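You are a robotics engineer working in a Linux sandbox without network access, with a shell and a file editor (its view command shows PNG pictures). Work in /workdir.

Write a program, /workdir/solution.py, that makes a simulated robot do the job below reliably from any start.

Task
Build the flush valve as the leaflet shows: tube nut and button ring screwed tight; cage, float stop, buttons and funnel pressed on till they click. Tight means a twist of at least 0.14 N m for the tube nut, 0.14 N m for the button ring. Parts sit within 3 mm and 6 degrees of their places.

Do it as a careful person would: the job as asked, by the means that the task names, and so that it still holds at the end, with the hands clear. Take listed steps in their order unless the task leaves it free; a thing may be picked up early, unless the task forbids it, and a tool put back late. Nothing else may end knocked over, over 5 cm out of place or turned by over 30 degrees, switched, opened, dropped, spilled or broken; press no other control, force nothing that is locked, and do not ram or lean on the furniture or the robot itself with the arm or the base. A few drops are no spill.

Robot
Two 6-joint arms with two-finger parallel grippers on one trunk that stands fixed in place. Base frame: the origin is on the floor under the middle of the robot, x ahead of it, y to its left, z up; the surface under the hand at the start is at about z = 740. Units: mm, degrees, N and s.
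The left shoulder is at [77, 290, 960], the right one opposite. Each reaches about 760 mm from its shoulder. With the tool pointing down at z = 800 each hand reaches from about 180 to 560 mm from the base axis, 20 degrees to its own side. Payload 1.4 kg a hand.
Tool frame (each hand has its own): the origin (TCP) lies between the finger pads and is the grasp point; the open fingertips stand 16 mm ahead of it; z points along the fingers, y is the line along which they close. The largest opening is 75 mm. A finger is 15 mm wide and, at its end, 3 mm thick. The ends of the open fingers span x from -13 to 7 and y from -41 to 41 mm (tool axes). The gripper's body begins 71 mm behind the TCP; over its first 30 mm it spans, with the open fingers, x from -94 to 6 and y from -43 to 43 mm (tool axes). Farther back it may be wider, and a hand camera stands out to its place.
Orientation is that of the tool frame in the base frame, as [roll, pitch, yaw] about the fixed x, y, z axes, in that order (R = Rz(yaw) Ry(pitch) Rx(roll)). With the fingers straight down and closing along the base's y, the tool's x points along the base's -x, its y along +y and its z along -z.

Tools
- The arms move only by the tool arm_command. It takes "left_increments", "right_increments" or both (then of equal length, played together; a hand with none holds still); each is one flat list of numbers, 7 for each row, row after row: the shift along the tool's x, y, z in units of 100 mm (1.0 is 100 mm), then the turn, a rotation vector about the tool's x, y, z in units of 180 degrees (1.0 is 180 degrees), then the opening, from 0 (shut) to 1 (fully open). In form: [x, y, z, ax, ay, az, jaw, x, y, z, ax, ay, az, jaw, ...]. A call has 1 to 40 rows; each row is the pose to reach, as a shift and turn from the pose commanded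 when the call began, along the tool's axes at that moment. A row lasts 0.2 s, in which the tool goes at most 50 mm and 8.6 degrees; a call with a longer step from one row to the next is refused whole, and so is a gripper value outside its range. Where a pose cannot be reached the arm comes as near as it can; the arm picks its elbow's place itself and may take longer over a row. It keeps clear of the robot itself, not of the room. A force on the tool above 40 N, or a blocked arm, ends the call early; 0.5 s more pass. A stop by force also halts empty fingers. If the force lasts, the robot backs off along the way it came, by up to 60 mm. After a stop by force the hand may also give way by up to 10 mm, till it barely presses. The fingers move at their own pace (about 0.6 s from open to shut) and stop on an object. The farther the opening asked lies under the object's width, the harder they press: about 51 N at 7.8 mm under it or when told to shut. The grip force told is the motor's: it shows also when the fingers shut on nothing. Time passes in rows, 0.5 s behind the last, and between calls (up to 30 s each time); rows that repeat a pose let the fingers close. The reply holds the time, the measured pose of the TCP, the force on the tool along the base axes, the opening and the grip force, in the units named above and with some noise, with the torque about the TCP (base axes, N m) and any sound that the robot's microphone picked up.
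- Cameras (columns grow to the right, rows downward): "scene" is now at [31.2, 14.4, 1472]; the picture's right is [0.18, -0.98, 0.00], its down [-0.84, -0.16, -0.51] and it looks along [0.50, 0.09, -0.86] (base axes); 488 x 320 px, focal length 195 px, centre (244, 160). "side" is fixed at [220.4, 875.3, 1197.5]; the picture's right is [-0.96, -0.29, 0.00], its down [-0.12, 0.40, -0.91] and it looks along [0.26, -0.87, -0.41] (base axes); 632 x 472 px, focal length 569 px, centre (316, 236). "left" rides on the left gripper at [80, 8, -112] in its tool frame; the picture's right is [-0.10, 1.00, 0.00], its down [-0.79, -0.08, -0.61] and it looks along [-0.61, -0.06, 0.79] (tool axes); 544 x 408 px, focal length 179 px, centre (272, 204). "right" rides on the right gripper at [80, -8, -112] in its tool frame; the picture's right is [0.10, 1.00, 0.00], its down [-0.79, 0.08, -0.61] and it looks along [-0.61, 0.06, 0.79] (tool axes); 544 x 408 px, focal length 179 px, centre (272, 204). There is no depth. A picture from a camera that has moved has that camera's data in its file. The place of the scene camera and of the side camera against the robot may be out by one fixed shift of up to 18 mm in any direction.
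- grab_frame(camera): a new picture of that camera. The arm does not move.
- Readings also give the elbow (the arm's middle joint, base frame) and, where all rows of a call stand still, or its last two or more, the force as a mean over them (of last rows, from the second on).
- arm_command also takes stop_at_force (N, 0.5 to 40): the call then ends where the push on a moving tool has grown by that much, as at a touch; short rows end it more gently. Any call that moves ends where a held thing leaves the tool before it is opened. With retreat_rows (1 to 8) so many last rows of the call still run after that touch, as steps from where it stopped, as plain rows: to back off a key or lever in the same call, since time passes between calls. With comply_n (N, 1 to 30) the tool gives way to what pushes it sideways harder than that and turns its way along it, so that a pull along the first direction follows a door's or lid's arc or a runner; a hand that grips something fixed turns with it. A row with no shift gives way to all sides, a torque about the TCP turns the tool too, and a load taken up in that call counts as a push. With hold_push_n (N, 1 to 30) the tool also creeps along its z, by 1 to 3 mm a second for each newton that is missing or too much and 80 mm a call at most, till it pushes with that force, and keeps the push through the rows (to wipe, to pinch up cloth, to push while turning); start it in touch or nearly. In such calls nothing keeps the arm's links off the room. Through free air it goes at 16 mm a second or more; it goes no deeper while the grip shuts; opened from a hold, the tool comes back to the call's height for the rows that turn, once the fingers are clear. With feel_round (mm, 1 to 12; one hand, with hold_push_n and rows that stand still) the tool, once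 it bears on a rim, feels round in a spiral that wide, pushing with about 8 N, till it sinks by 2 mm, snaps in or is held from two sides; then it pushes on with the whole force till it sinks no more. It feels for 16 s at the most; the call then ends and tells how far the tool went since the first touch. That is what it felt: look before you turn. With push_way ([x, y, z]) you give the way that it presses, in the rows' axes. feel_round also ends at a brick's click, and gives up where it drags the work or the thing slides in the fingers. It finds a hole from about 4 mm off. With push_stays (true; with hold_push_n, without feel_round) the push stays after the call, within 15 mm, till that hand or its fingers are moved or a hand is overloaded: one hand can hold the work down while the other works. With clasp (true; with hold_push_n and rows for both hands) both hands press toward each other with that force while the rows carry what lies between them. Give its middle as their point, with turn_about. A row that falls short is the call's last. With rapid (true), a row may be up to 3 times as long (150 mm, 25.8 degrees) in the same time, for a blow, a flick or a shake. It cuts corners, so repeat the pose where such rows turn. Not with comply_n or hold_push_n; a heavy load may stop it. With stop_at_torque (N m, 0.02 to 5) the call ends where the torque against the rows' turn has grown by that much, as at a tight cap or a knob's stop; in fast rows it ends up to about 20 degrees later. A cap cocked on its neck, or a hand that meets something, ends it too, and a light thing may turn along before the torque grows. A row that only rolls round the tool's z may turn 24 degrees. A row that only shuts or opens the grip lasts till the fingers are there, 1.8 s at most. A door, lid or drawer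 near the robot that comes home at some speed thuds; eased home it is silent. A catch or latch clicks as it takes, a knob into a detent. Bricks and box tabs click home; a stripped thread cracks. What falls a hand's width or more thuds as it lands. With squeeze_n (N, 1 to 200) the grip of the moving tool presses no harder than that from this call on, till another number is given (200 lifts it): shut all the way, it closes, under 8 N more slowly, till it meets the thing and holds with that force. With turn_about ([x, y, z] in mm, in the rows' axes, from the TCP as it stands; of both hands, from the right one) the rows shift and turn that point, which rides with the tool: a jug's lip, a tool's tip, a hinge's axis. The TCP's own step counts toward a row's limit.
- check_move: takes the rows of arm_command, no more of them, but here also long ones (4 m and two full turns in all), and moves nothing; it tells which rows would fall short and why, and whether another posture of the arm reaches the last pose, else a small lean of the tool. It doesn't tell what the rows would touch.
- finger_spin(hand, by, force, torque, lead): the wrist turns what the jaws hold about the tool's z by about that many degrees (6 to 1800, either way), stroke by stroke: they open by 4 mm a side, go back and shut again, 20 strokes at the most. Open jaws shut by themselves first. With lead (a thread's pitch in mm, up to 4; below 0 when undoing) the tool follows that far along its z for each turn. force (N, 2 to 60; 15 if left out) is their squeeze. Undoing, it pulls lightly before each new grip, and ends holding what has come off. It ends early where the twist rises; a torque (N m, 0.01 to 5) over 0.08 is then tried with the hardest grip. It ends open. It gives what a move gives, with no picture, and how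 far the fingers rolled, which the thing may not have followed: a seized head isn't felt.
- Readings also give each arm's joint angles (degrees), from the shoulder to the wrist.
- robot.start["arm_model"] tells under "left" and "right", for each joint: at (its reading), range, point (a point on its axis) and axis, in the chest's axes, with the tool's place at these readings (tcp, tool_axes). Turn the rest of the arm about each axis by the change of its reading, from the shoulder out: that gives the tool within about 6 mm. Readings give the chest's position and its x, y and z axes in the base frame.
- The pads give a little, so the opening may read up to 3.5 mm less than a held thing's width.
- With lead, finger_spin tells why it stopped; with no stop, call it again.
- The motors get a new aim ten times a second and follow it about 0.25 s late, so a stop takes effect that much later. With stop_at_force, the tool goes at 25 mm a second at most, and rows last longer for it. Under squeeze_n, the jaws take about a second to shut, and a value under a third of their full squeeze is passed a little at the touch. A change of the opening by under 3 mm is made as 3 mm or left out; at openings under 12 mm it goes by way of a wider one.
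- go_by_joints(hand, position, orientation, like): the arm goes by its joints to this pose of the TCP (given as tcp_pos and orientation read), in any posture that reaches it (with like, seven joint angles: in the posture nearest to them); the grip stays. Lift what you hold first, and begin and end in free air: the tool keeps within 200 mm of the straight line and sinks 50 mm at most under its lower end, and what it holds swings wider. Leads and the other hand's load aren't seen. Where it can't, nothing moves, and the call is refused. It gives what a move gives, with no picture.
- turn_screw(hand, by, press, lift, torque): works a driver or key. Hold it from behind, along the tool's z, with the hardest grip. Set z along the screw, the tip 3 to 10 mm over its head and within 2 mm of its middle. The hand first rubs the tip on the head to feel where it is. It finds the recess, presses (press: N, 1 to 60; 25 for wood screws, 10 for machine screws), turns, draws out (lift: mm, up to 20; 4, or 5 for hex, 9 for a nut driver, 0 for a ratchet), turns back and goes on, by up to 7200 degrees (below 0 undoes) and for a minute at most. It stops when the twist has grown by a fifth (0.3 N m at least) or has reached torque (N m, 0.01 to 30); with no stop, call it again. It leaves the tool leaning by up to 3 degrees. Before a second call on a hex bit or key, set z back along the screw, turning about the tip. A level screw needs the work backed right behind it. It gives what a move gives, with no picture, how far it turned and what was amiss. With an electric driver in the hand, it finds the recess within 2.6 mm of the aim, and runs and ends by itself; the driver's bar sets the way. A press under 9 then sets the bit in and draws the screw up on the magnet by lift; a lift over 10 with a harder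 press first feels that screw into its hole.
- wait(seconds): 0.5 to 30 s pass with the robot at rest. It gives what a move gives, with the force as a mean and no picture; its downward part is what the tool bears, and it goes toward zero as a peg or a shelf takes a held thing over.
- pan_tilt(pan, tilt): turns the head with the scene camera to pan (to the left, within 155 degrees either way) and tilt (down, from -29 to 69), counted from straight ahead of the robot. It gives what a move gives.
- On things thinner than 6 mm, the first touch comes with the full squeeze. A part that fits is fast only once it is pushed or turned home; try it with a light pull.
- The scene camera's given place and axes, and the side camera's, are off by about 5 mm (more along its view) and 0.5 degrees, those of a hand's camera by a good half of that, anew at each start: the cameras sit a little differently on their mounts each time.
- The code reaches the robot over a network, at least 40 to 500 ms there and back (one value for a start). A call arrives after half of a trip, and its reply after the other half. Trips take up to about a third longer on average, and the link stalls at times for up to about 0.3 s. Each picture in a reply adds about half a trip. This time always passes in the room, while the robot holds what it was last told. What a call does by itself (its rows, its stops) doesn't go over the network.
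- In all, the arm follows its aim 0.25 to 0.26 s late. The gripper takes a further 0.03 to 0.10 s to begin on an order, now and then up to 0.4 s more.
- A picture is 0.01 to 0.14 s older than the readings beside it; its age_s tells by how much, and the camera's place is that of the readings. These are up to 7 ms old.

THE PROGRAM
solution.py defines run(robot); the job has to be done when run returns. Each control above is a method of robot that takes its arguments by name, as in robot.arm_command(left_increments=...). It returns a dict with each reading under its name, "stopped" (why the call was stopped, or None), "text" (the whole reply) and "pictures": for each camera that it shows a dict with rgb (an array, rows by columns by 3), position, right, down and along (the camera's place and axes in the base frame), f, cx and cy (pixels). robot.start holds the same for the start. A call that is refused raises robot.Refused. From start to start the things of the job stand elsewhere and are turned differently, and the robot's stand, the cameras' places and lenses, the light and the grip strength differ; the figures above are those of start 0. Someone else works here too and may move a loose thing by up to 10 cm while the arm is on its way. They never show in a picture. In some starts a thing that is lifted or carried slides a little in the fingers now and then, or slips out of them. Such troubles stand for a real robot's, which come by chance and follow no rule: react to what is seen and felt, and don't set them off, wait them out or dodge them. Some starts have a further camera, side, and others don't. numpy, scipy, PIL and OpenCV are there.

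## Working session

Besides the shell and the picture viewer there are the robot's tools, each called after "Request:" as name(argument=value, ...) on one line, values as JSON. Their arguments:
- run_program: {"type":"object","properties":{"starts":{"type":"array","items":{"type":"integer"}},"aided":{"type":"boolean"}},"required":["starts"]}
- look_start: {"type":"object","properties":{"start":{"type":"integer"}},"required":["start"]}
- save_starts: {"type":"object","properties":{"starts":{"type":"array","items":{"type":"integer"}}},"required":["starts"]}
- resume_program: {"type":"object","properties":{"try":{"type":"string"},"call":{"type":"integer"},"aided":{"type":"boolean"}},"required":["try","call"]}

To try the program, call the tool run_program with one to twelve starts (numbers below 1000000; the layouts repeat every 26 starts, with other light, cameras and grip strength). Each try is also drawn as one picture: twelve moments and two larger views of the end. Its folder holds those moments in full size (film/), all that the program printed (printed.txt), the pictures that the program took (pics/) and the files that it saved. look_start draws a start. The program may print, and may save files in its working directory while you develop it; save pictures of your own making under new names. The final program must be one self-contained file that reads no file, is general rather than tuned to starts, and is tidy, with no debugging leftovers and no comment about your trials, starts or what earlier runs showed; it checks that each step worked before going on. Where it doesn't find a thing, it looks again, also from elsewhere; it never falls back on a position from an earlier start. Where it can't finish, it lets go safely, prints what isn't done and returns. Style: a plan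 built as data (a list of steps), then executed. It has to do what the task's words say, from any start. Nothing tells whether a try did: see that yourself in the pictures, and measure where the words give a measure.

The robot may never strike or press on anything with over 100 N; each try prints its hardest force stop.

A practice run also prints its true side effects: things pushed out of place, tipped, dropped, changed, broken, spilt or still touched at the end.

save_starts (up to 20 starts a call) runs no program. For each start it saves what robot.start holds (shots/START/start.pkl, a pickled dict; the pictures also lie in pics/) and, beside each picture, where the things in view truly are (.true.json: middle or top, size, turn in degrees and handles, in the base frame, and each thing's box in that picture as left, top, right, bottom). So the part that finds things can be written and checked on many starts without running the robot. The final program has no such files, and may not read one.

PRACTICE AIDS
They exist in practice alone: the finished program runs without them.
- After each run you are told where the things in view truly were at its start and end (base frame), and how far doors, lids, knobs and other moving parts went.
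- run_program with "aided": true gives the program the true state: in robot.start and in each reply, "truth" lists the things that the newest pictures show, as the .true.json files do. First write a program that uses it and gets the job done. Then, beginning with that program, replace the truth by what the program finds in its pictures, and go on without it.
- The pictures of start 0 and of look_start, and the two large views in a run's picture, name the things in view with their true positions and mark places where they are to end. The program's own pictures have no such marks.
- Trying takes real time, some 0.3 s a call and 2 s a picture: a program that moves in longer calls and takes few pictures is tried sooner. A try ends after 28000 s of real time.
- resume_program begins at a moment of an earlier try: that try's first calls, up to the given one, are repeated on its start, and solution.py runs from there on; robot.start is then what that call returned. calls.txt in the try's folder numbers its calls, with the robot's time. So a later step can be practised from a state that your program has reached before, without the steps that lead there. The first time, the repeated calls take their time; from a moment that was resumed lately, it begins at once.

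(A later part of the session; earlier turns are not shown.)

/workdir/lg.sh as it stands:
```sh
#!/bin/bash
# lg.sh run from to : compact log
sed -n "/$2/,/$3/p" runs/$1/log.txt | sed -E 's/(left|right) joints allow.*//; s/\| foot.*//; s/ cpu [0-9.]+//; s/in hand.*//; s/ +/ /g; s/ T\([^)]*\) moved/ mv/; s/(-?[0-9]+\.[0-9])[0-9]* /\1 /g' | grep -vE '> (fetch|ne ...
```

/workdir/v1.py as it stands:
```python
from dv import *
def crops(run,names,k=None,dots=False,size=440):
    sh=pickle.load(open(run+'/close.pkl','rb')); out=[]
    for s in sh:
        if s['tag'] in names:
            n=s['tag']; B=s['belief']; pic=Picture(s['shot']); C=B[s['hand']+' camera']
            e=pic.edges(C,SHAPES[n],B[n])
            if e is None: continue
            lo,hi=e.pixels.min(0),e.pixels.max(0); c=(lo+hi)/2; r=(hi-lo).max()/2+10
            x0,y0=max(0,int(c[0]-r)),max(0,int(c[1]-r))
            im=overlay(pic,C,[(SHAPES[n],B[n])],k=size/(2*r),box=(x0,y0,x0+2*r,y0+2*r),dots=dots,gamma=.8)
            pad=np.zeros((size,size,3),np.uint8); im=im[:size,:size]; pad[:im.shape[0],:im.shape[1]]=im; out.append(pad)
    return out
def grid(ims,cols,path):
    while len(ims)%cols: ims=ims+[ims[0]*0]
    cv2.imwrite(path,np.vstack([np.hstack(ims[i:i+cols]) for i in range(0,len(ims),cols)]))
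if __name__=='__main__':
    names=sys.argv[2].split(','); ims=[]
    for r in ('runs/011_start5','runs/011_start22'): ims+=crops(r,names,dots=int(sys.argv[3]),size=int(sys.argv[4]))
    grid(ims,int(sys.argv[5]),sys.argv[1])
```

Request:
run_program(starts=[0,5,17,23,9,19], aided=true)

```text
start 0: the program ran to its end; ended at 178 s after 84 calls; force stops 0; side effects: none; picture: runs/021_start0/film.png
truly, at the start (base frame, mm): valve foot middle [476.0, 56.0, 790.0], turned 112.0 degrees; valve seal middle [358.0, 65.0, 747.0], turned -155.0 degrees; valve piston middle [435.0, 307.0, 774.0], turned -91.0 degrees; ring float middle [594.0, -76.0, 755.0], turned -170.0 degrees; overflow tube middle [491.0, -247.0, 807.0], turned -72.0 degrees; side float middle [372.0, 205.0, 754.0], turned 9.0 degrees; valve cover middle [617.0, -345.0, 755.0], turned -175.0 degrees; tube nut middle [546.0, -171.0, 747.0], turned 103.0 degrees; valve cage middle [533.0, 282.0, 768.0], turned 119.0 degrees; float stop middle [439.0, 440.0, 748.0], turned 47.0 degrees; button ring middle [401.0, -280.0, 747.0], turned 12.0 degrees; large flush button middle [604.0, 68.0, 749.0], turned -151.0 degrees; small flush button middle [379.0, -187.0, 747.0], turned -9.0 degrees; overflow funnel middle [730.0, -237.0, 753.0], turned -49.0 degrees
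truly, at the end (base frame, mm): valve foot middle [476.0, 56.0, 790.0], turned 112.0 degrees; valve seal middle [358.0, 65.0, 747.0], turned -155.0 degrees; valve piston middle [435.0, 307.0, 774.0], turned -91.0 degrees; ring float middle [594.0, -76.0, 755.0], turned -170.0 degrees; overflow tube middle [491.0, -247.0, 807.0], turned -72.0 degrees; side float middle [372.0, 205.0, 754.0], turned 9.0 degrees; valve cover middle [617.0, -345.0, 755.0], turned -175.0 degrees; tube nut middle [546.0, -171.0, 747.0], turned 103.0 degrees; valve cage middle [533.0, 282.0, 768.0], turned 119.0 degrees; float stop middle [439.0, 440.0, 748.0], turned 47.0 degrees; button ring middle [401.0, -280.0, 747.0], turned 12.0 degrees; large flush button middle [604.0, 68.0, 749.0], turned -151.0 degrees; small flush button middle [379.0, -187.0, 747.0], turned -9.0 degrees; overflow funnel middle [730.0, -237.0, 753.0], turned -49.0 degrees; leaflet middle [787.0, 111.0, 873.0], turned -87.0 degrees

start 5: the program ran to its end; ended at 163 s after 68 calls; force stops 0; side effects: none; picture: runs/021_start5/film.png
truly, at the start (base frame, mm): valve foot middle [539.0, 80.0, 790.0], turned 89.0 degrees; valve seal middle [393.0, 286.0, 747.0], turned 127.0 degrees; valve piston middle [550.0, 372.0, 774.0], turned 162.0 degrees; ring float middle [400.0, 378.0, 755.0], turned 42.0 degrees; overflow tube middle [691.0, -9.0, 807.0], turned -56.0 degrees; side float middle [437.0, 472.0, 754.0], turned 163.0 degrees; valve cover middle [675.0, -260.0, 755.0], turned -179.0 degrees; tube nut middle [552.0, -142.0, 747.0], turned 62.0 degrees; valve cage middle [635.0, 289.0, 768.0], turned -173.0 degrees; float stop middle [365.0, 108.0, 748.0], turned -26.0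 degrees; button ring middle [432.0, 41.0, 747.0], turned -7.0 degrees; large flush button middle [619.0, -145.0, 749.0], turned 69.0 degrees; small flush button middle [510.0, -43.0, 747.0], turned 152.0 degrees; overflow funnel middle [547.0, -238.0, 753.0], turned 130.0 degrees
truly, at the end (base frame, mm): valve foot middle [539.0, 80.0, 790.0], turned 89.0 degrees; valve seal middle [393.0, 286.0, 747.0], turned 127.0 degrees; valve piston middle [550.0, 372.0, 774.0], turned 162.0 degrees; ring float middle [400.0, 378.0, 755.0], turned 42.0 degrees; overflow tube middle [691.0, -9.0, 807.0], turned -56.0 degrees; side float middle [437.0, 472.0, 754.0], turned 163.0 degrees; valve cover middle [675.0, -260.0, 755.0], turned -179.0 degrees; tube nut middle [552.0, -142.0, 747.0], turned 62.0 degrees; valve cage middle [635.0, 289.0, 768.0], turned -173.0 degrees; float stop middle [365.0, 108.0, 748.0], turned -26.0 degrees; button ring middle [432.0, 41.0, 747.0], turned -7.0 degrees; large flush button middle [619.0, -145.0, 749.0], turned 69.0 degrees; small flush button middle [510.0, -43.0, 747.0], turned 152.0 degrees; overflow funnel middle [547.0, -238.0, 753.0], turned 130.0 degrees
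                                           ~^^^^^^^^^^^^^
  File "/workdir/core.py", line 1640, in search
    raise Trouble('cannot find: ' + ', '.join(self.unsure()))
core.Trouble: cannot find: tube

start 17: the program ran to its end; ended at 438 s after 181 calls; force stops 0; side effects: none; picture: runs/021_start17/film.png
truly, at the start (base frame, mm): valve foot middle [475.0, -99.0, 790.0], turned -90.0 degrees; valve seal middle [338.0, -186.0, 747.0], turned 35.0 degrees; valve piston middle [568.0, 2.0, 774.0], turned 8.0 degrees; ring float middle [448.0, 139.0, 755.0], turned -42.0 degrees; overflow tube middle [594.0, -245.0, 807.0], turned -56.0 degrees; side float middle [437.0, 67.0, 754.0], turned -83.0 degrees; valve cover middle [539.0, -427.0, 755.0], turned 104.0 degrees; tube nut middle [356.0, -55.0, 747.0], turned -14.0 degrees; valve cage middle [588.0, -121.0, 768.0], turned -31.0 degrees; float stop middle [536.0, 192.0, 748.0], turned 103.0 degrees; button ring middle [405.0, -282.0, 747.0], turned 69.0 degrees; large flush button middle [633.0, -6.0, 749.0], turned -129.0 degrees; small flush button middle [423.0, -206.0, 747.0], turned 52.0 degrees; overflow funnel middle [381.0, -386.0, 753.0], turned 98.0 degrees
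truly, at the end (base frame, mm): valve foot middle [475.0, -99.0, 790.0], turned -90.0 degrees; valve seal middle [338.0, -186.0, 747.0], turned 35.0 degrees; valve piston middle [568.0, 2.0, 774.0], turned 8.0 degrees; ring float middle [448.0, 139.0, 755.0], turned -42.0 degrees; overflow tube middle [594.0, -245.0, 807.0], turned -56.0 degrees; side float middle [437.0, 67.0, 754.0], turned -83.0 degrees; valve cover middle [539.0, -427.0, 755.0], turned 104.0 degrees; tube nut middle [356.0, -55.0, 747.0], turned -14.0 degrees; valve cage middle [588.0, -121.0, 768.0], turned -31.0 degrees; float stop middle [536.0, 192.0, 748.0], turned 103.0 degrees; button ring middle [405.0, -282.0, 747.0], turned 69.0 degrees; large flush button middle [633.0, -6.0, 749.0], turned -129.0 degrees; small flush button middle [423.0, -206.0, 747.0], turned 52.0 degrees; overflow funnel middle [381.0, -386.0, 753.0], turned 98.0 degrees; leaflet middle [794.0, -195.0, 873.0], turned -85.0 degrees

start 23: the program ran to its end; ended at 314 s after 183 calls; force stops 0; side effects: none; picture: runs/021_start23/film.png
truly, at the start (base frame, mm): valve foot middle [562.0, -182.0, 790.0], turned 37.0 degrees; valve seal middle [663.0, -6.0, 747.0], turned 120.0 degrees; valve piston middle [695.0, 256.0, 774.0], turned 103.0 degrees; ring float middle [579.0, 202.0, 755.0], turned -107.0 degrees; overflow tube middle [446.0, -295.0, 807.0], turned -150.0 degrees; side float middle [500.0, -43.0, 754.0], turned 62.0 degrees; valve cover middle [454.0, -136.0, 755.0], turned -148.0 degrees; tube nut middle [419.0, 38.0, 747.0], turned -114.0 degrees; valve cage middle [527.0, 60.0, 768.0], turned -158.0 degrees; float stop middle [572.0, -46.0, 748.0], turned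 84.0 degrees; button ring middle [293.0, -206.0, 747.0], turned -37.0 degrees; large flush button middle [494.0, -282.0, 749.0], turned -132.0 degrees; small flush button middle [338.0, -11.0, 747.0], turned 130.0 degrees; overflow funnel middle [321.0, -335.0, 753.0], turned -40.0 degrees
truly, at the end (base frame, mm): valve foot middle [562.0, -182.0, 790.0], turned 37.0 degrees; valve seal middle [663.0, -6.0, 747.0], turned 120.0 degrees; valve piston middle [695.0, 256.0, 774.0], turned 103.0 degrees; ring float middle [579.0, 202.0, 755.0], turned -107.0 degrees; overflow tube middle [446.0, -295.0, 807.0], turned -150.0 degrees; side float middle [500.0, -43.0, 754.0], turned 62.0 degrees; valve cover middle [454.0, -136.0, 755.0], turned -148.0 degrees; tube nut middle [419.0, 38.0, 747.0], turned -114.0 degrees; valve cage middle [527.0, 60.0, 768.0], turned -158.0 degrees; float stop middle [572.0, -46.0, 748.0], turned 84.0 degrees; button ring middle [293.0, -206.0, 747.0], turned -37.0 degrees; large flush button middle [494.0, -282.0, 749.0], turned -132.0 degrees; small flush button middle [338.0, -11.0, 747.0], turned 130.0 degrees; overflow funnel middle [321.0, -335.0, 753.0], turned -40.0 degrees; leaflet middle [766.0, -284.0, 873.0], turned -131.0 degrees
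                                           ~^^^^^^^^^^^^^
  File "/workdir/core.py", line 1640, in search
    raise Trouble('cannot find: ' + ', '.join(self.unsure()))
core.Trouble: cannot find: cage

start 9: the program ran to its end; ended at 208 s after 91 calls; force stops 0; side effects: none; picture: runs/021_start9/film.png
truly, at the start (base frame, mm): valve foot middle [302.0, -160.0, 790.0], turned -92.0 degrees; valve seal middle [654.0, 64.0, 747.0], turned -20.0 degrees; valve piston middle [533.0, -2.0, 774.0], turned -149.0 degrees; ring float middle [305.0, 152.0, 755.0], turned -64.0 degrees; overflow tube middle [558.0, -352.0, 807.0], turned -120.0 degrees; side float middle [394.0, 35.0, 754.0], turned 113.0 degrees; valve cover middle [370.0, -441.0, 755.0], turned -31.0 degrees; tube nut middle [381.0, -202.0, 747.0], turned 170.0 degrees; valve cage middle [477.0, 206.0, 768.0], turned -177.0 degrees; float stop middle [467.0, 118.0, 748.0], turned -36.0 degrees; button ring middle [507.0, -267.0, 747.0], turned -29.0 degrees; large flush button middle [572.0, -493.0, 749.0], turned -153.0 degrees; small flush button middle [628.0, -184.0, 747.0], turned -118.0 degrees; overflow funnel middle [452.0, -141.0, 753.0], turned 61.0 degrees
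truly, at the end (base frame, mm): valve foot middle [302.0, -160.0, 790.0], turned -92.0 degrees; valve seal middle [654.0, 64.0, 747.0], turned -20.0 degrees; valve piston middle [533.0, -2.0, 774.0], turned -149.0 degrees; ring float middle [305.0, 152.0, 755.0], turned -64.0 degrees; overflow tube middle [558.0, -352.0, 807.0], turned -120.0 degrees; side float middle [394.0, 35.0, 754.0], turned 113.0 degrees; valve cover middle [370.0, -441.0, 755.0], turned -31.0 degrees; tube nut middle [381.0, -202.0, 747.0], turned 170.0 degrees; valve cage middle [477.0, 206.0, 768.0], turned -177.0 degrees; float stop middle [467.0, 118.0, 748.0], turned -36.0 degrees; button ring middle [507.0, -267.0, 747.0], turned -29.0 degrees; large flush button middle [572.0, -493.0, 749.0], turned -153.0 degrees; small flush button middle [628.0, -184.0, 747.0], turned -118.0 degrees; overflow funnel middle [452.0, -141.0, 753.0], turned 61.0 degrees; leaflet middle [812.0, -210.0, 873.0], turned -96.0 degrees

start 19: the program ran to its end; ended at 220 s after 78 calls; force stops 0; side effects: none; picture: runs/021_start19/film.png
truly, at the start (base frame, mm): valve foot middle [477.0, -118.0, 790.0], turned -130.0 degrees; valve seal middle [336.0, 152.0, 747.0], turned 126.0 degrees; valve piston middle [266.0, 315.0, 774.0], turned -119.0 degrees; ring float middle [268.0, 49.0, 755.0], turned -132.0 degrees; overflow tube middle [351.0, -290.0, 807.0], turned -104.0 degrees; side float middle [396.0, 37.0, 754.0], turned 128.0 degrees; valve cover middle [529.0, -403.0, 755.0], turned 84.0 degrees; tube nut middle [439.0, -280.0, 747.0], turned -47.0 degrees; valve cage middle [485.0, 256.0, 768.0], turned 144.0 degrees; float stop middle [276.0, -142.0,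 748.0], turned 39.0 degrees; button ring middle [266.0, -366.0, 747.0], turned -33.0 degrees; large flush button middle [216.0, -232.0, 749.0], turned -5.0 degrees; small flush button middle [312.0, -44.0, 747.0], turned -51.0 degrees; overflow funnel middle [325.0, -231.0, 753.0], turned -176.0 degrees
truly, at the end (base frame, mm): valve foot middle [477.0, -118.0, 790.0], turned -130.0 degrees; valve seal middle [336.0, 152.0, 747.0], turned 126.0 degrees; valve piston middle [266.0, 315.0, 774.0], turned -119.0 degrees; ring float middle [268.0, 49.0, 755.0], turned -132.0 degrees; overflow tube middle [351.0, -290.0, 807.0], turned -104.0 degrees; side float middle [396.0, 37.0, 754.0], turned 128.0 degrees; valve cover middle [529.0, -403.0, 755.0], turned 84.0 degrees; tube nut middle [439.0, -280.0, 747.0], turned -47.0 degrees; valve cage middle [485.0, 256.0, 768.0], turned 144.0 degrees; float stop middle [276.0, -142.0, 748.0], turned 39.0 degrees; button ring middle [266.0, -366.0, 747.0], turned -33.0 degrees; large flush button middle [216.0, -232.0, 749.0], turned -5.0 degrees; small flush button middle [312.0, -44.0, 747.0], turned -51.0 degrees; overflow funnel middle [325.0, -231.0, 753.0], turned -176.0 degrees; leaflet middle [716.0, -71.0, 873.0], turned -91.0 degrees
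```

```bash
cd /workdir && grep -E 'RESULT|furniture|hollowness|Error|PRINT|NOROUTE' runs/021_*/log.txt | cut -c10-220; for s in 5 23 17; do echo == $s; grep unsure runs/021_start$s/log.txt | cut -c1-200 | tail -42 | awk 'NR%3==0'; done
```

```text
start0/log.txt:   7.7 furniture (T(656,-20,740;yaw 0 tilt 0),T(690,84,740;yaw 4 tilt 0),0.779142)
start0/log.txt:  93.6 furniture (T(668,-16,740;yaw -1 tilt 0),T(707,92,740;yaw 2 tilt 0),0.63601655)
start0/log.txt: 101.1 RESULT WRONG [] missing [] yaw 1.3 err 0.5 leaflet  calls 33 36
start0/log.txt: 164.4 > hollowness small button True
start0/log.txt: 168.3 < hollowness 0.030120142 cpu 0.8
start0/log.txt: 168.3 > hollowness small button False
start0/log.txt: 176.1 < hollowness 0.62947416 cpu 1.2
start0/log.txt: 176.1 RESULT WRONG [('cage', 0, 178)] missing [] yaw 1.5 err 0.4 leaflet  84
start17/log.txt:   6.5 furniture (T(612,-88,740;yaw 0 tilt 0),T(703,-202,740;yaw 6 tilt 0),0.8677648)
start17/log.txt: 119.0 furniture (T(616,-100,740;yaw -0 tilt 0),T(706,-206,740;yaw 6 tilt 0),0.7301042)
start17/log.txt: 328.7 RESULT WRONG [('small button', 1, 171)] missing [] yaw 0.7 err 0.5 leaflet  calls 32 122
start17/log.txt: 328.7 > hollowness small button True
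start17/log.txt: 339.7 < hollowness 0.6980705 cpu 0.8
start17/log.txt: 339.7 > hollowness small button False
start17/log.txt: 390.4 > hollowness large button True
start17/log.txt: 395.4 < hollowness 0.0053795506 cpu 0.6
start17/log.txt: 436.5 RESULT WRONG [] missing [] yaw 0.5 err 0.5 leaflet  181
start19/log.txt:   7.1 furniture (T(556,-92,740;yaw 0 tilt 0),T(631,-66,740;yaw 0 tilt 0),0.7475545)
start19/log.txt: 105.5 furniture (T(548,-80,740;yaw 0 tilt 0),T(629,-63,740;yaw 0 tilt 0),0.68574345)
start19/log.txt: 137.7 RESULT WRONG [] missing [] yaw -0.7 err 0.4 leaflet  calls 32 42
start19/log.txt: 137.7 > hollowness large button True
start19/log.txt: 146.6 < hollowness 0.013840221 cpu 0.8
start19/log.txt: 182.3 > hollowness small button True
start19/log.txt: 196.8 < hollowness 0.08517125 cpu 5.0
start19/log.txt: 196.8 > hollowness small button False
start19/log.txt: 204.6 < hollowness 0.6165497 cpu 3.7
start19/log.txt: 219.7 RESULT WRONG [] missing [] yaw -0.4 err 0.4 leaflet  78
start23/log.txt:   6.8 furniture (T(632,-144,740;yaw -45 tilt 0),T(680,-215,740;yaw -42 tilt 0),0.6505107)
start23/log.txt:  93.3 furniture (T(652,-148,740;yaw -46 tilt 0),T(698,-235,740;yaw -42 tilt 0),0.61514676)
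start23/log.txt: 169.5 RESULT WRONG [('small button', 1, 176)] missing [] yaw 1.8 err 0.5 leaflet  calls 36 74
start23/log.txt: 169.5 > hollowness large button True
start23/log.txt: 176.5 < hollowness 0.015165794 cpu 0.7
start23/log.txt: 176.5 > hollowness small button True
start23/log.txt: 184.5 > hollowness small button False
start23/log.txt: 191.2 < hollowness 0.019834746 cpu 0.9
start5/log.txt:   5.7 furniture (T(664,52,740;yaw 0 tilt 0),T(782,48,740;yaw 1 tilt 0),0.8386227)
start5/log.txt:  88.1 furniture (T(664,48,740;yaw 1 tilt 0),T(782,61,740;yaw 1 tilt 0),0.6107425)
start5/log.txt:    S.survey(); n=S.robot.n; S.search(); P('RESULT',report(S,number()%26),'calls',n,S.robot.n)
start9/log.txt:   5.5 furniture (T(604,-136,740;yaw -0 tilt 0),T(709,-198,740;yaw -6 tilt 0),0.8649081)
start9/log.txt:  93.4 furniture (T(604,-104,740;yaw 2 tilt 0),T(731,-168,740;yaw -5 tilt 0),0.6251657)
start9/log.txt: 121.2 RESULT WRONG [('large button', 7, 0), ('small button', 0, 19)] missing [] yaw -3.6 err 1.3 leaflet  calls 31 42
start9/log.txt: 129.1 > hollowness small button True
start9/log.txt: 135.3 < hollowness 0.15684551 cpu 0.5
start9/log.txt: 135.3 > hollowness small button False
start9/log.txt: 203.8 > hollowness large button True
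start9/log.txt: 207.8 < hollowness 0.010992513 cpu 0.7
start9/log.txt: 207.8 RESULT WRONG [('small button', 0, 162)] missing [] yaw -2.9 err 0.7 leaflet  91
== 5
  23.4   unsure foot:0.4 tube:0.0X nut:0.3 piston:1.0 cage:0.5 float stop:1.4 cover:0.0X button ring:0.3 large button:0.2 small button:0.4 funnel:0.0X
  45.9   unsure foot:1.0 tube:0.1 nut:1.2 cage:1.3 cover:0.2 large button:0.5 small button:1.4 funnel:0.4
  67.9   unsure foot:1.0 tube:0.1 cage:1.3 cover:0.8 large button:1.4 funnel:1.3
  82.9   unsure foot:1.5 tube:0.2 cage:1.3
 103.9   unsure tube:0.2
 113.0   unsure tube:0.0X
 126.8   unsure tube:0.0X
 145.4   unsure tube:0.2
    raise Trouble('cannot find: ' + ', '.join(self.unsure()))
== 23
 199.8   unsure button ring:0.5
 213.9   unsure side float:1.4
 225.2   unsure cage:0.0X
 232.2   unsure cage:0.0X
 240.4   unsure cage:0.2
 245.9   unsure cage:0.2
 252.5   unsure cage:0.2
 259.6   unsure cage:0.2
 271.1   unsure cage:0.2
 279.7   unsure cage:0.2
 289.9   unsure cage:0.2
 296.5   unsure cage:0.2
 306.4   unsure cage:0.2
    raise Trouble('cannot find: ' + ', '.join(self.unsure()))
== 17
 188.6   unsure large button:1.5
 203.8   unsure large button:1.5
 218.7   unsure large button:1.5
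 237.5   unsure large button:1.5
 266.6   unsure large button:1.5
 282.1   unsure large button:1.5
 300.3   unsure large button:1.5
 322.0   unsure large button:1.5
 358.5   unsure tube:0.9
 369.6   unsure cage:0.6
 381.3   unsure cage:1.2
 403.5   unsure button ring:0.6
 423.1   unsure funnel:0.8
 436.5   unsure 
```

```bash
cd /workdir && cat src/d_picture.py; sed -n '/^def align/,$p' src/e_belief.py; cat ov.py t20.py; grep -n "^FAIR" src/*.py
```

```text
# ---------------------------------------------------------------- pictures

HUES = {'red': (2, 12, 0.5), 'orange': (23, 11, 0.66), 'yellow': (48, 13, 0.62), 'green': (125, 40, 0.35),
        'blue': (220, 25, 0.5)}
WOOD = np.array([1.0, 0.83, 0.58])


def ramp(x, zero, one):
    return np.clip((x - zero) / (one - zero), 0, 1)


@dataclass
class Edges:
    """The visible edges of a solid: points in its own frame, pixels, outward normals and lengths in the picture."""
    points: np.ndarray
    pixels: np.ndarray
    normals: np.ndarray
    length: np.ndarray
    outline: np.ndarray
    seen: float

    @property
    def size(self):
        return np.ptp(self.pixels, axis=0).max()

    @property
    def weight(self):
        return self.length * np.where(self.outline, 1, 0.5)


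class Picture:
    def __init__(self, shot):
        self.focal, self.centre = shot['f'], np.array([shot['cx'], shot['cy']]) - 0.5
        self.rgb = shot['rgb'].astype(np.float32)
        self.extent = np.array(self.rgb.shape[1::-1])
        axes = Rotation.from_matrix(np.array([shot['right'], shot['down'], shot['along']]).T)
        self.stated = pose(axes.as_matrix(), shot['position'])
        self.tints = {}

    def project(self, X):
        return X[..., :2] / X[..., 2:].clip(1) * self.focal + self.centre

    def on_level(self, camera, pixels, z):
        """Where the rays through the pixels come down to the height z."""
        flat = (np.asarray(pixels) - self.centre) / self.focal
        ray = flat @ camera[:3, :2].T + camera[:3, 2]
        return camera[:3, 3] + ray * (z - camera[2, 3]) / ray[..., 2:].clip(None, -0.01)

    def inside(self, pixels, border=3):
        return ((pixels > border) & (pixels < self.extent - 1 - border)).all(-1)

    @staticmethod
    def sample(image, pixels, how=cv2.INTER_LINEAR):
        grid = pixels.astype(np.float32).reshape(len(pixels), -1, 2)
        values = cv2.remap(image, grid, None, how, borderMode=cv2.BORDER_REPLICATE)
        return values.reshape(pixels.shape[:-1] + image.shape[2:])

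    @cached_property
    def smooth(self):
        return cv2.GaussianBlur(self.rgb, (0, 0), 0.7)

    @cached_property
    def grain(self):
        """The direction of the edge at each pixel as a doubled angle, of length 1 where the edge is clear."""
        gx, gy = (cv2.Sobel(self.smooth, -1, *order, scale=1 / 8) for order in ((1, 0), (0, 1)))
        xx, yy, xy = (cv2.transform(a * b, np.ones((1, 3))) for a, b in ((gx, gx), (gy, gy), (gx, gy)))
        return np.dstack([xx - yy, 2 * xy]) / (xx + yy + 25)[..., None]

    @cached_property
    def hsv(self):
        """Hue, saturation and value, with the colour cast taken out by the look of the table."""
        h, s, v = cv2.split(cv2.cvtColor(self.smooth[::4, ::4] / 255, cv2.COLOR_RGB2HSV))
        x, y, _ = self.on_level(self.stated, np.mgrid[:self.extent[0]:4, :self.extent[1]:4].T, TABLE).transpose(2, 0, 1)
        wood = (abs(h - 40) < 25) & (s > 0.14) & (s < 0.65) & (v > 0.22) & (v < 0.97) & (abs(x - 450) < 180) & (abs(y) < 600)
        table = np.median(self.smooth[::4, ::4][wood], axis=0) if wood.mean() > 0.01 else 170 * WOOD
        return cv2.split(cv2.cvtColor(self.smooth * np.float32(WOOD / table), cv2.COLOR_RGB2HSV))

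    @cached_property
    def oddness(self):
        """How unlike the table round it each pixel is, from 0 to 1."""
        small = self.smooth[::4, ::4].astype(np.uint8)
        around = cv2.resize(cv2.medianBlur(small, 13), tuple(self.extent)).astype(np.float32)
        ratio = cv2.log((self.smooth + 10) / (around + 10))
        hue = cv2.magnitude(ratio[..., 0] - ratio[..., 1], ratio[..., 2] - ratio[..., 1])
        light = ratio[..., 1] - cv2.GaussianBlur(ratio[..., 1], (0, 0), 3)
        return np.maximum(ramp(hue, 0.05, 0.14), ramp(abs(light), 0.06, 0.2))

    def tint(self, colour):
        """How well each pixel fits a colour, from 0 to 1."""
        if colour not in self.tints:
            h, s, v = self.hsv
            if colour in HUES:
                hue, width, vivid = HUES[colour]
                fit = ramp(abs(wrap(h - hue)), width + 3, width - 3) * ramp(s, vivid - 0.06, vivid + 0.06)
                fit *= ramp(v, 0.1, 0.2)
            elif colour in ('black', 'dark'):
                fit = ramp(v, 0.45, 0.25) if colour == 'black' else ramp(v, 0.8, 0.55)
            elif colour == 'white':
                fit = ramp(s, 0.32, 0.2) * ramp(v, 0.45, 0.7)
            elif colour == 'grey':
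                fit = np.maximum(ramp(s, 0.3, 0.18), (abs(h - 215) < 40) & (s < 0.45)) * ramp(v, 0.12, 0.22)
            elif colour == 'wood':
                fit = ramp(abs(h - 36), 18, 12) * ramp(s, 0.24, 0.34) * ramp(s, 0.68, 0.6)
            else:
                fit = self.oddness * (1 - cv2.dilate(np.max([self.tint(hue) for hue in HUES], axis=0), np.ones((3, 3))))
            self.tints[colour] = fit.astype(np.float32)
        return self.tints[colour]

    def edges(self, camera, solid, T, screens=()):
        """The edges of a solid at T that neither it nor the screens, pairs of solid and pose, hide."""
        M, eye = inv(camera) @ T, carry(inv(T), camera[:3, 3])
        points, tangents, outward, length, outline = solid.edges(eye)
        X = carry(M, points)
        pixels = self.project(X)
        lifted = points + 0.1 * outward + unit(eye - points)
        free = ~solid.hides(lifted, eye)
        keep = free & (X[:, 2] > 20) & self.inside(pixels)
        for screen, S in screens:
            if keep.any():
                keep[keep] = ~screen.hides(carry(inv(S) @ T, lifted[keep]), carry(inv(S), camera[:3, 3]))
        if keep.sum() < 10:
            return None
        X, pixels = X[keep], pixels[keep]
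        along, out = (100 * (self.project(X + 0.01 * v[keep] @ M[:3, :3].T) - pixels) for v in (tangents, outward))
        normals = unit(along)[:, ::-1] * [1, -1]
        normals *= np.where((normals * out).sum(1) < 0, -1, 1)[:, None]
        return Edges(points[keep], pixels, normals, length[keep] * norm(along, axis=1), outline[keep],
                     length[keep].sum() / length[free].sum())

    def scores(self, edges, colour, reach):
        """How well the edges and the colour within them fit at each shift of up to reach pixels."""
        low, high = np.floor(edges.pixels.min(0)).astype(int) - 4, np.ceil(edges.pixels.max(0)).astype(int) + 5
        width, height = high - low
        (nx, ny), weight = edges.normals.T, edges.weight / edges.weight.sum()
        rim = weight * edges.outline / max(weight @ edges.outline, 1e-6) * 0.6

        def splat(pixels, values):
            corner, image = np.floor(pixels).astype(int), 0
            for step in ((0, 0), (0, 1), (1, 0), (1, 1)):
                x, y = (corner + step - low).T
                image += np.bincount(y * width + x, values * (1 - abs(pixels - corner - step)).prod(1), width * height)
            return image.reshape(height, width)

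        def window(image):
            return cv2.warpAffine(image, np.float32([[1, 0, reach - low[0]], [0, 1, reach - low[1]]]),
                                  (width + 2 * reach, height + 2 * reach), flags=cv2.INTER_NEAREST)

        kernel = np.dstack([splat(edges.pixels, weight * (nx * nx - ny * ny)), splat(edges.pixels, weight * 2 * nx * ny),
                            splat(edges.pixels - 1.3 * edges.normals, rim) - splat(edges.pixels + 2 * edges.normals, rim)])
        return cv2.matchTemplate(np.dstack([window(self.grain), window(self.tint(colour))]),
                                 kernel.astype(np.float32), cv2.TM_CCORR)

    def match(self, edges, spread):
        """For each edge point, how far out the likeliest step in colour lies, and how strong it is."""
        reach = np.ceil(min(2.5 * np.max(spread), 9)) + 1
        steps = np.arange(-reach, reach + 0.1, 0.5)
        line = edges.pixels[:, None] + edges.normals[:, None] * steps[:, None]
        aside = (edges.normals[:, ::-1] * [1, -1])[:, None]
        values = sum(self.sample(self.rgb, line + k * aside, cv2.INTER_CUBIC) for k in (-0.8, 0, 0.8)) / 3
        slope, steps = norm(values[:, 2:] - values[:, :-2], axis=2), steps[2:-2]
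        before, here, after = slope[:, :-2], slope[:, 1:-1], slope[:, 2:]
        merit = ((here >= before) & (here > after) & (here > 5)) * np.sqrt(here)
        merit = merit * np.exp(-0.5 * (steps / np.reshape(spread, (-1, 1))) ** 2)
        best = np.arange(len(merit)), merit.argmax(1)
        a, b, c = before[best], here[best], after[best]
        found = merit[best] > 0
        return found * (steps[best[1]] + 0.25 * (a - c) / np.minimum(a - 2 * b + c, -1e-6)), found * b

    def gain(self, M, points, normals):
        """Pixels along the normals for each small move of the solid, which stands at M before the camera."""
        X = carry(M, points)
        g = np.c_[normals, -(normals * X[:, :2]).sum(1) / X[:, 2]] * self.focal / X[:, 2:] @ M[:3, :3]
        return np.c_[g, np.cross(points, g)]

    def agreement(self, edges, colour):
        """The share of the edges that the picture bears out, and the share of the inside that has the colour."""
        offset, strength = self.match(edges, 1.0)
        (nx, ny), grain = edges.normals.T, self.sample(self.grain, edges.pixels)
        aligned = grain[:, 0] * (nx * nx - ny * ny) + grain[:, 1] * 2 * nx * ny > 0.5 * norm(grain, axis=1)
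        hit = (strength > 0) * aligned * ramp(abs(offset), 1.3, 0.5)
        inside = self.sample(self.tint(colour), edges.pixels - 1.3 * edges.normals)
        return (np.average(hit, weights=edges.weight),
                np.average(inside, weights=edges.length * (edges.outline + 1e-3)))
def align(prior, picture, camera, solids, screens):
    """Fits the belief to the edges of the solids (name: solid and colour); screens(belief, name) may hide them.

    Returns the new belief and, for each solid in view, its edges and how well the picture bears them out.
    """
    def edges_of(belief, names):
        C = belief[camera]
        found = {name: picture.edges(C, solids[name][0], belief[name], screens(belief, name)) for name in names}
        return {name: edges for name, edges in found.items() if edges and edges.size > 5}

    in_view, eye = edges_of(prior, solids), prior.frame(camera)
    names, rows, slack, candidates = list(in_view), [], [], []
    for k, (name, edges) in enumerate(in_view.items()):
        M, J = prior.relative(eye, name)
        rows.append(picture.gain(M, np.tile(edges.points.mean(0), (2, 1)), np.eye(2)) @ J)
        slack += [1.2 + 0.015 * edges.size] * 2
        reach = int(min(3.5 * np.sqrt(np.diag(rows[k] @ prior.cov @ rows[k].T).max()) + 4, 60))
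        candidates += [(k, 25 * (score - 0.2), offset)
                       for score, offset in peaks(picture.scores(edges, solids[name][1], reach), 4) if score > 0.2]
    chosen = {}
    if candidates:
        H, slack = np.vstack(rows), np.array(slack)
        chosen = consistent_shifts(candidates, H @ prior.cov @ H.T + np.diag(slack ** 2))
    rating = {name: (edges, 0.0) for name, edges in in_view.items()}
    while chosen:
        pick = np.ravel([(2 * k, 2 * k + 1) for k in chosen])
        belief, dx = prior.updated(H[pick] / slack[pick, None], np.ravel(list(chosen.values())) / slack[pick])
        doubt = belief.cov
        for shrink in (1.0, 0.5, 0.0):
            matched, eye = {}, belief.frame(camera)
            for name, edges in edges_of(belief, [names[k] for k in chosen]).items():
                M, J = belief.relative(eye, name)
                G = picture.gain(M, edges.points, edges.normals)
                sigma = np.hypot(0.8, shrink * np.sqrt((G @ (J @ doubt @ J.T) * G).sum(1)))
                offset, strength = picture.match(edges, sigma)
                weight = edges.weight / edges.length.clip(2) * strength / (strength + 15)
                weight *= 0.4 if solids[name][1] == 'chrome' else 1
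                matched[name] = edges, edges.pixels + offset[:, None] * edges.normals, weight, 0.6 * sigma
            for _ in range(2 * bool(matched)):
                eye, blocks = belief.frame(camera), []
                for name, evidence in matched.items():
                    M, J = belief.relative(eye, name)
                    A, z = edge_evidence(picture, M, *evidence)
                    blocks.append(np.c_[A @ J, z + A @ J @ dx])
                blocks = np.vstack(blocks)
                belief, dx = prior.updated(blocks[:, :-1], blocks[:, -1])
        for name, edges in edges_of(belief, matched).items():
            shape, colour = picture.agreement(edges, solids[name][1])
            rating[name] = edges, shape * min(1, 0.6 + colour)
        good = {k: offset for k, offset in chosen.items() if rating[names[k]][1] > FAIR}
        if len(good) == len(chosen):
            return belief, rating
        chosen = good
    return prior, rating


FAIR = 0.35
"""ov.py run calls [dots] [size] [radius px] [focus]: crops of looks with the belief drawn in"""
from harness import *
from v1 import grid
def crop(run,n,dots=1,size=400,rad_=None,focus=None):
    d=pickle.load(open('/workdir/runs/%s/ov/%04d.pkl'%(run,n),'rb')); B=d['after']; pic=Picture(d['shot']); C=B[d['hand']+' camera']; f=focus or d['focus']
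    items=[(SHAPES[k],B[k]) for k in SHAPES if k in B]
    if f in B and rad_!=0:
        X=carry(inv(C)@B[f],SHAPES[f].middle); c=pic.project(X); r=rad_ or max(30,1.4*SHAPES[f].radius*pic.focal/X[2])
    else: c=np.array([272,204]); r=272
    x0,y0=[int(np.clip(c[i]-r,0,max(0,pic.extent[i]-2*r))) for i in (0,1)]
    im=overlay(pic,C,items,k=size/(2*r),box=(x0,y0,x0+2*r,y0+2*r),dots=dots,gamma=.8)
    pad=np.zeros((size,size,3),np.uint8); im=im[:size,:size]; pad[:im.shape[0],:im.shape[1]]=im
    cv2.putText(pad,'%d%s'%(n,d['hand'][0]),(4,18),0,.6,(0,255,255),2); return pad
if __name__=='__main__':
    a=sys.argv; ims=[crop(a[1],int(n),*[int(v) for v in a[3:6]],*a[6:]) for n in a[2].split(',')]
    size=ims[0].shape[0]; grid(ims,min(len(ims),1600//size),'/workdir/v/a.png')
from harness import *
from v1 import grid
st=int(sys.argv[1]); names=sys.argv[2:]; sh=pickle.load(open(glob.glob('runs/00[89]_start%d/shots.pkl'%st)[0],'rb'))
tr={NAME[n]:t for n,t in tab.truth(st).items() if n in NAME}; ims=[]
for n in names:
  k=0
  for x in sh:
    if x['cam']=='scene' or x.get('tag')!='survey': continue
    pic=Picture(x); X=carry(inv(pic.stated),tr[n]['centre']); c=pic.project(X)
    if X[2]>50 and pic.inside(c,25) and norm(X)<480 and k<4:
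        k+=1; r=60; x0,y0=np.clip(c-r,0,pic.extent-2*r).astype(int)
        a=pic.rgb[y0:y0+2*r,x0:x0+2*r,::-1].astype(np.uint8); b=np.repeat((255*pic.tint(COLOUR[n])[y0:y0+2*r,x0:x0+2*r,None]).astype(np.uint8),3,2)
        ims.append(cv2.resize(np.hstack([a[::-1,::-1],b[::-1,::-1]]),(400,200)))
grid(ims,4,'/workdir/v/%s.png'%os.environ.get('O','a'))
src/e_belief.py:251:FAIR = 0.35
```

```bash
cd /workdir && ./lg.sh 021_start5 '> search' 'Trouble' 200 | grep -v '#[0-9]* arm' | head -50; ls runs/021_start5/ov | tr '\n' ' '
```

```text
 88.1 > search
 94.6 look l #35 foot:79 tube:32 nuut:84 flop:69 coer:70 bung:89 laon:73 smon:70 fuel:87
 94.6 look l #35 foot:79 tube:36 nuut:84 flop:72 coer:71 bung:88 laon:74 smon:69 fuel:87
 94.6 unsure tube:0.2 cage:1.3
 100.0 look l #38 foot:81 tube:0 nuut:79 coer:60 bung:78 laon:63 smon:57 fuel:77
 100.0 look l #38 foot:82 tube:0 nuut:79 coer:61 bung:78 laon:63 smon:57 fuel:76
 100.0 unsure tube:0.2 cage:1.3
 103.9 look l #40 foot:75 tube:0 seal:95 cage:72 flop:92 bung:84 smon:62
 103.9 look l #40 foot:76 tube:83 seal:95 cage:73 flop:92 bung:84 smon:59
 103.9 unsure tube:0.2
 108.0 look l #43 foot:71 tube:0 seal:80 pion:86 riat:94 cage:59 siat:93 coer:0
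 108.0 look l #43 foot:70 tube:0 seal:80 pion:86 riat:94 cage:59 siat:93 coer:0
 108.0 unsure tube:0.2
 108.0 look l #44 foot:66 tube:0 seal:78 pion:87 riat:94 cage:59 siat:93 coer:0
 108.0 look l #44 foot:66 tube:0 seal:78 pion:87 riat:94 cage:59 siat:93 coer:0
 108.0 unsure tube:0.2
 113.0 look r #46 coer:72 laon:77 fuel:82
 113.0 look r #46 coer:73 laon:77 fuel:83
 113.0 unsure tube:0.0X
 116.5 look l #49 pion:90 riat:85 siat:99
 116.5 look l #49 pion:90 riat:86 siat:99
 116.5 unsure tube:0.0X
 121.2 look r #51 seal:71 pion:24 riat:71 siat:71 flop:74 coer:64 bung:76
 121.2 look r #51 seal:72 pion:24 riat:71 siat:71 flop:74 coer:64 bung:76
 121.2 unsure tube:0.0X
 126.8 look r #53 foot:76 nuut:75 seal:81 pion:69 riat:92 cage:52 siat:90 flop:94 coer:68 bung:82 laon:72 smon:55 fuel:89
 126.8 look r #53 foot:76 nuut:75 seal:82 pion:70 riat:92 cage:52 siat:90 flop:95 coer:68 bung:82 laon:72 smon:59 fuel:89
 126.8 unsure tube:0.0X
 130.3 look l #56 seal:82 pion:90 riat:94 cage:62 siat:98
 130.3 look l #56 seal:82 pion:90 riat:94 cage:62 siat:98
 130.3 unsure tube:0.0X
 130.3 > park left
 139.4 look l #59 foot:69 nuut:82 seal:88 pion:83 riat:94 siat:97 flop:78 coer:51 bung:72 laon:53 smon:59 fuel:82
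 139.4 look l #59 foot:69 nuut:82 seal:88 pion:83 riat:95 siat:97 flop:78 coer:51 bung:72 laon:53 smon:59 fuel:82
 139.4 unsure tube:0.0X
 145.4 look r #62 cage:78 coer:0
 145.4 look r #62 tube:62 cage:74 coer:0
 145.4 unsure tube:0.2
 151.3 look l #65 foot:56 tube:0 nuut:0 seal:90 pion:89 riat:97 cage:75 siat:97 coer:61 laon:69 fuel:34
 151.3 look l #65 foot:56 tube:0 nuut:0 seal:90 pion:89 riat:97 cage:76 siat:97 coer:61 laon:69 fuel:35
 151.3 unsure tube:0.2
 156.0 look r #67 foot:62 nuut:84 pion:69 riat:0 cage:67 siat:84 bung:72 laon:73 smon:43 fuel:94
 156.0 look r #67 foot:62 nuut:84 pion:69 riat:0 cage:67 siat:85 bung:73 laon:72 smon:42 fuel:93
 156.0 unsure tube:0.2
 156.0 > park left
 163.2 == checkpoint fail call 68
 163.2 Traceback (most recent call last):
 File "solution.py", line 6, in run
 S.survey(); n=S.robot.n; S.search(); P('RESULT',report(S,number()%26),'calls',n,S.robot.n)
 ~~~~~~~~^^
0007.pkl 0009.pkl 0011.pkl 0014.pkl 0016.pkl 0018.pkl 0021.pkl 0023.pkl 0025.pkl 0027.pkl 0029.pkl 0031.pkl 0035.pkl 0038.pkl 0040.pkl 0043.pkl 0044.pkl 0046.pkl 0049.pkl 0051.pkl 0053.pkl 0056.pkl 0059.pkl 0062.pkl 0065.pkl 0067.pkl 
```

```bash
cd /workdir && python3 ov.py 021_start5 35,38,40,43,53,62,65,67 1 400 0
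```

```text
(no output)
```

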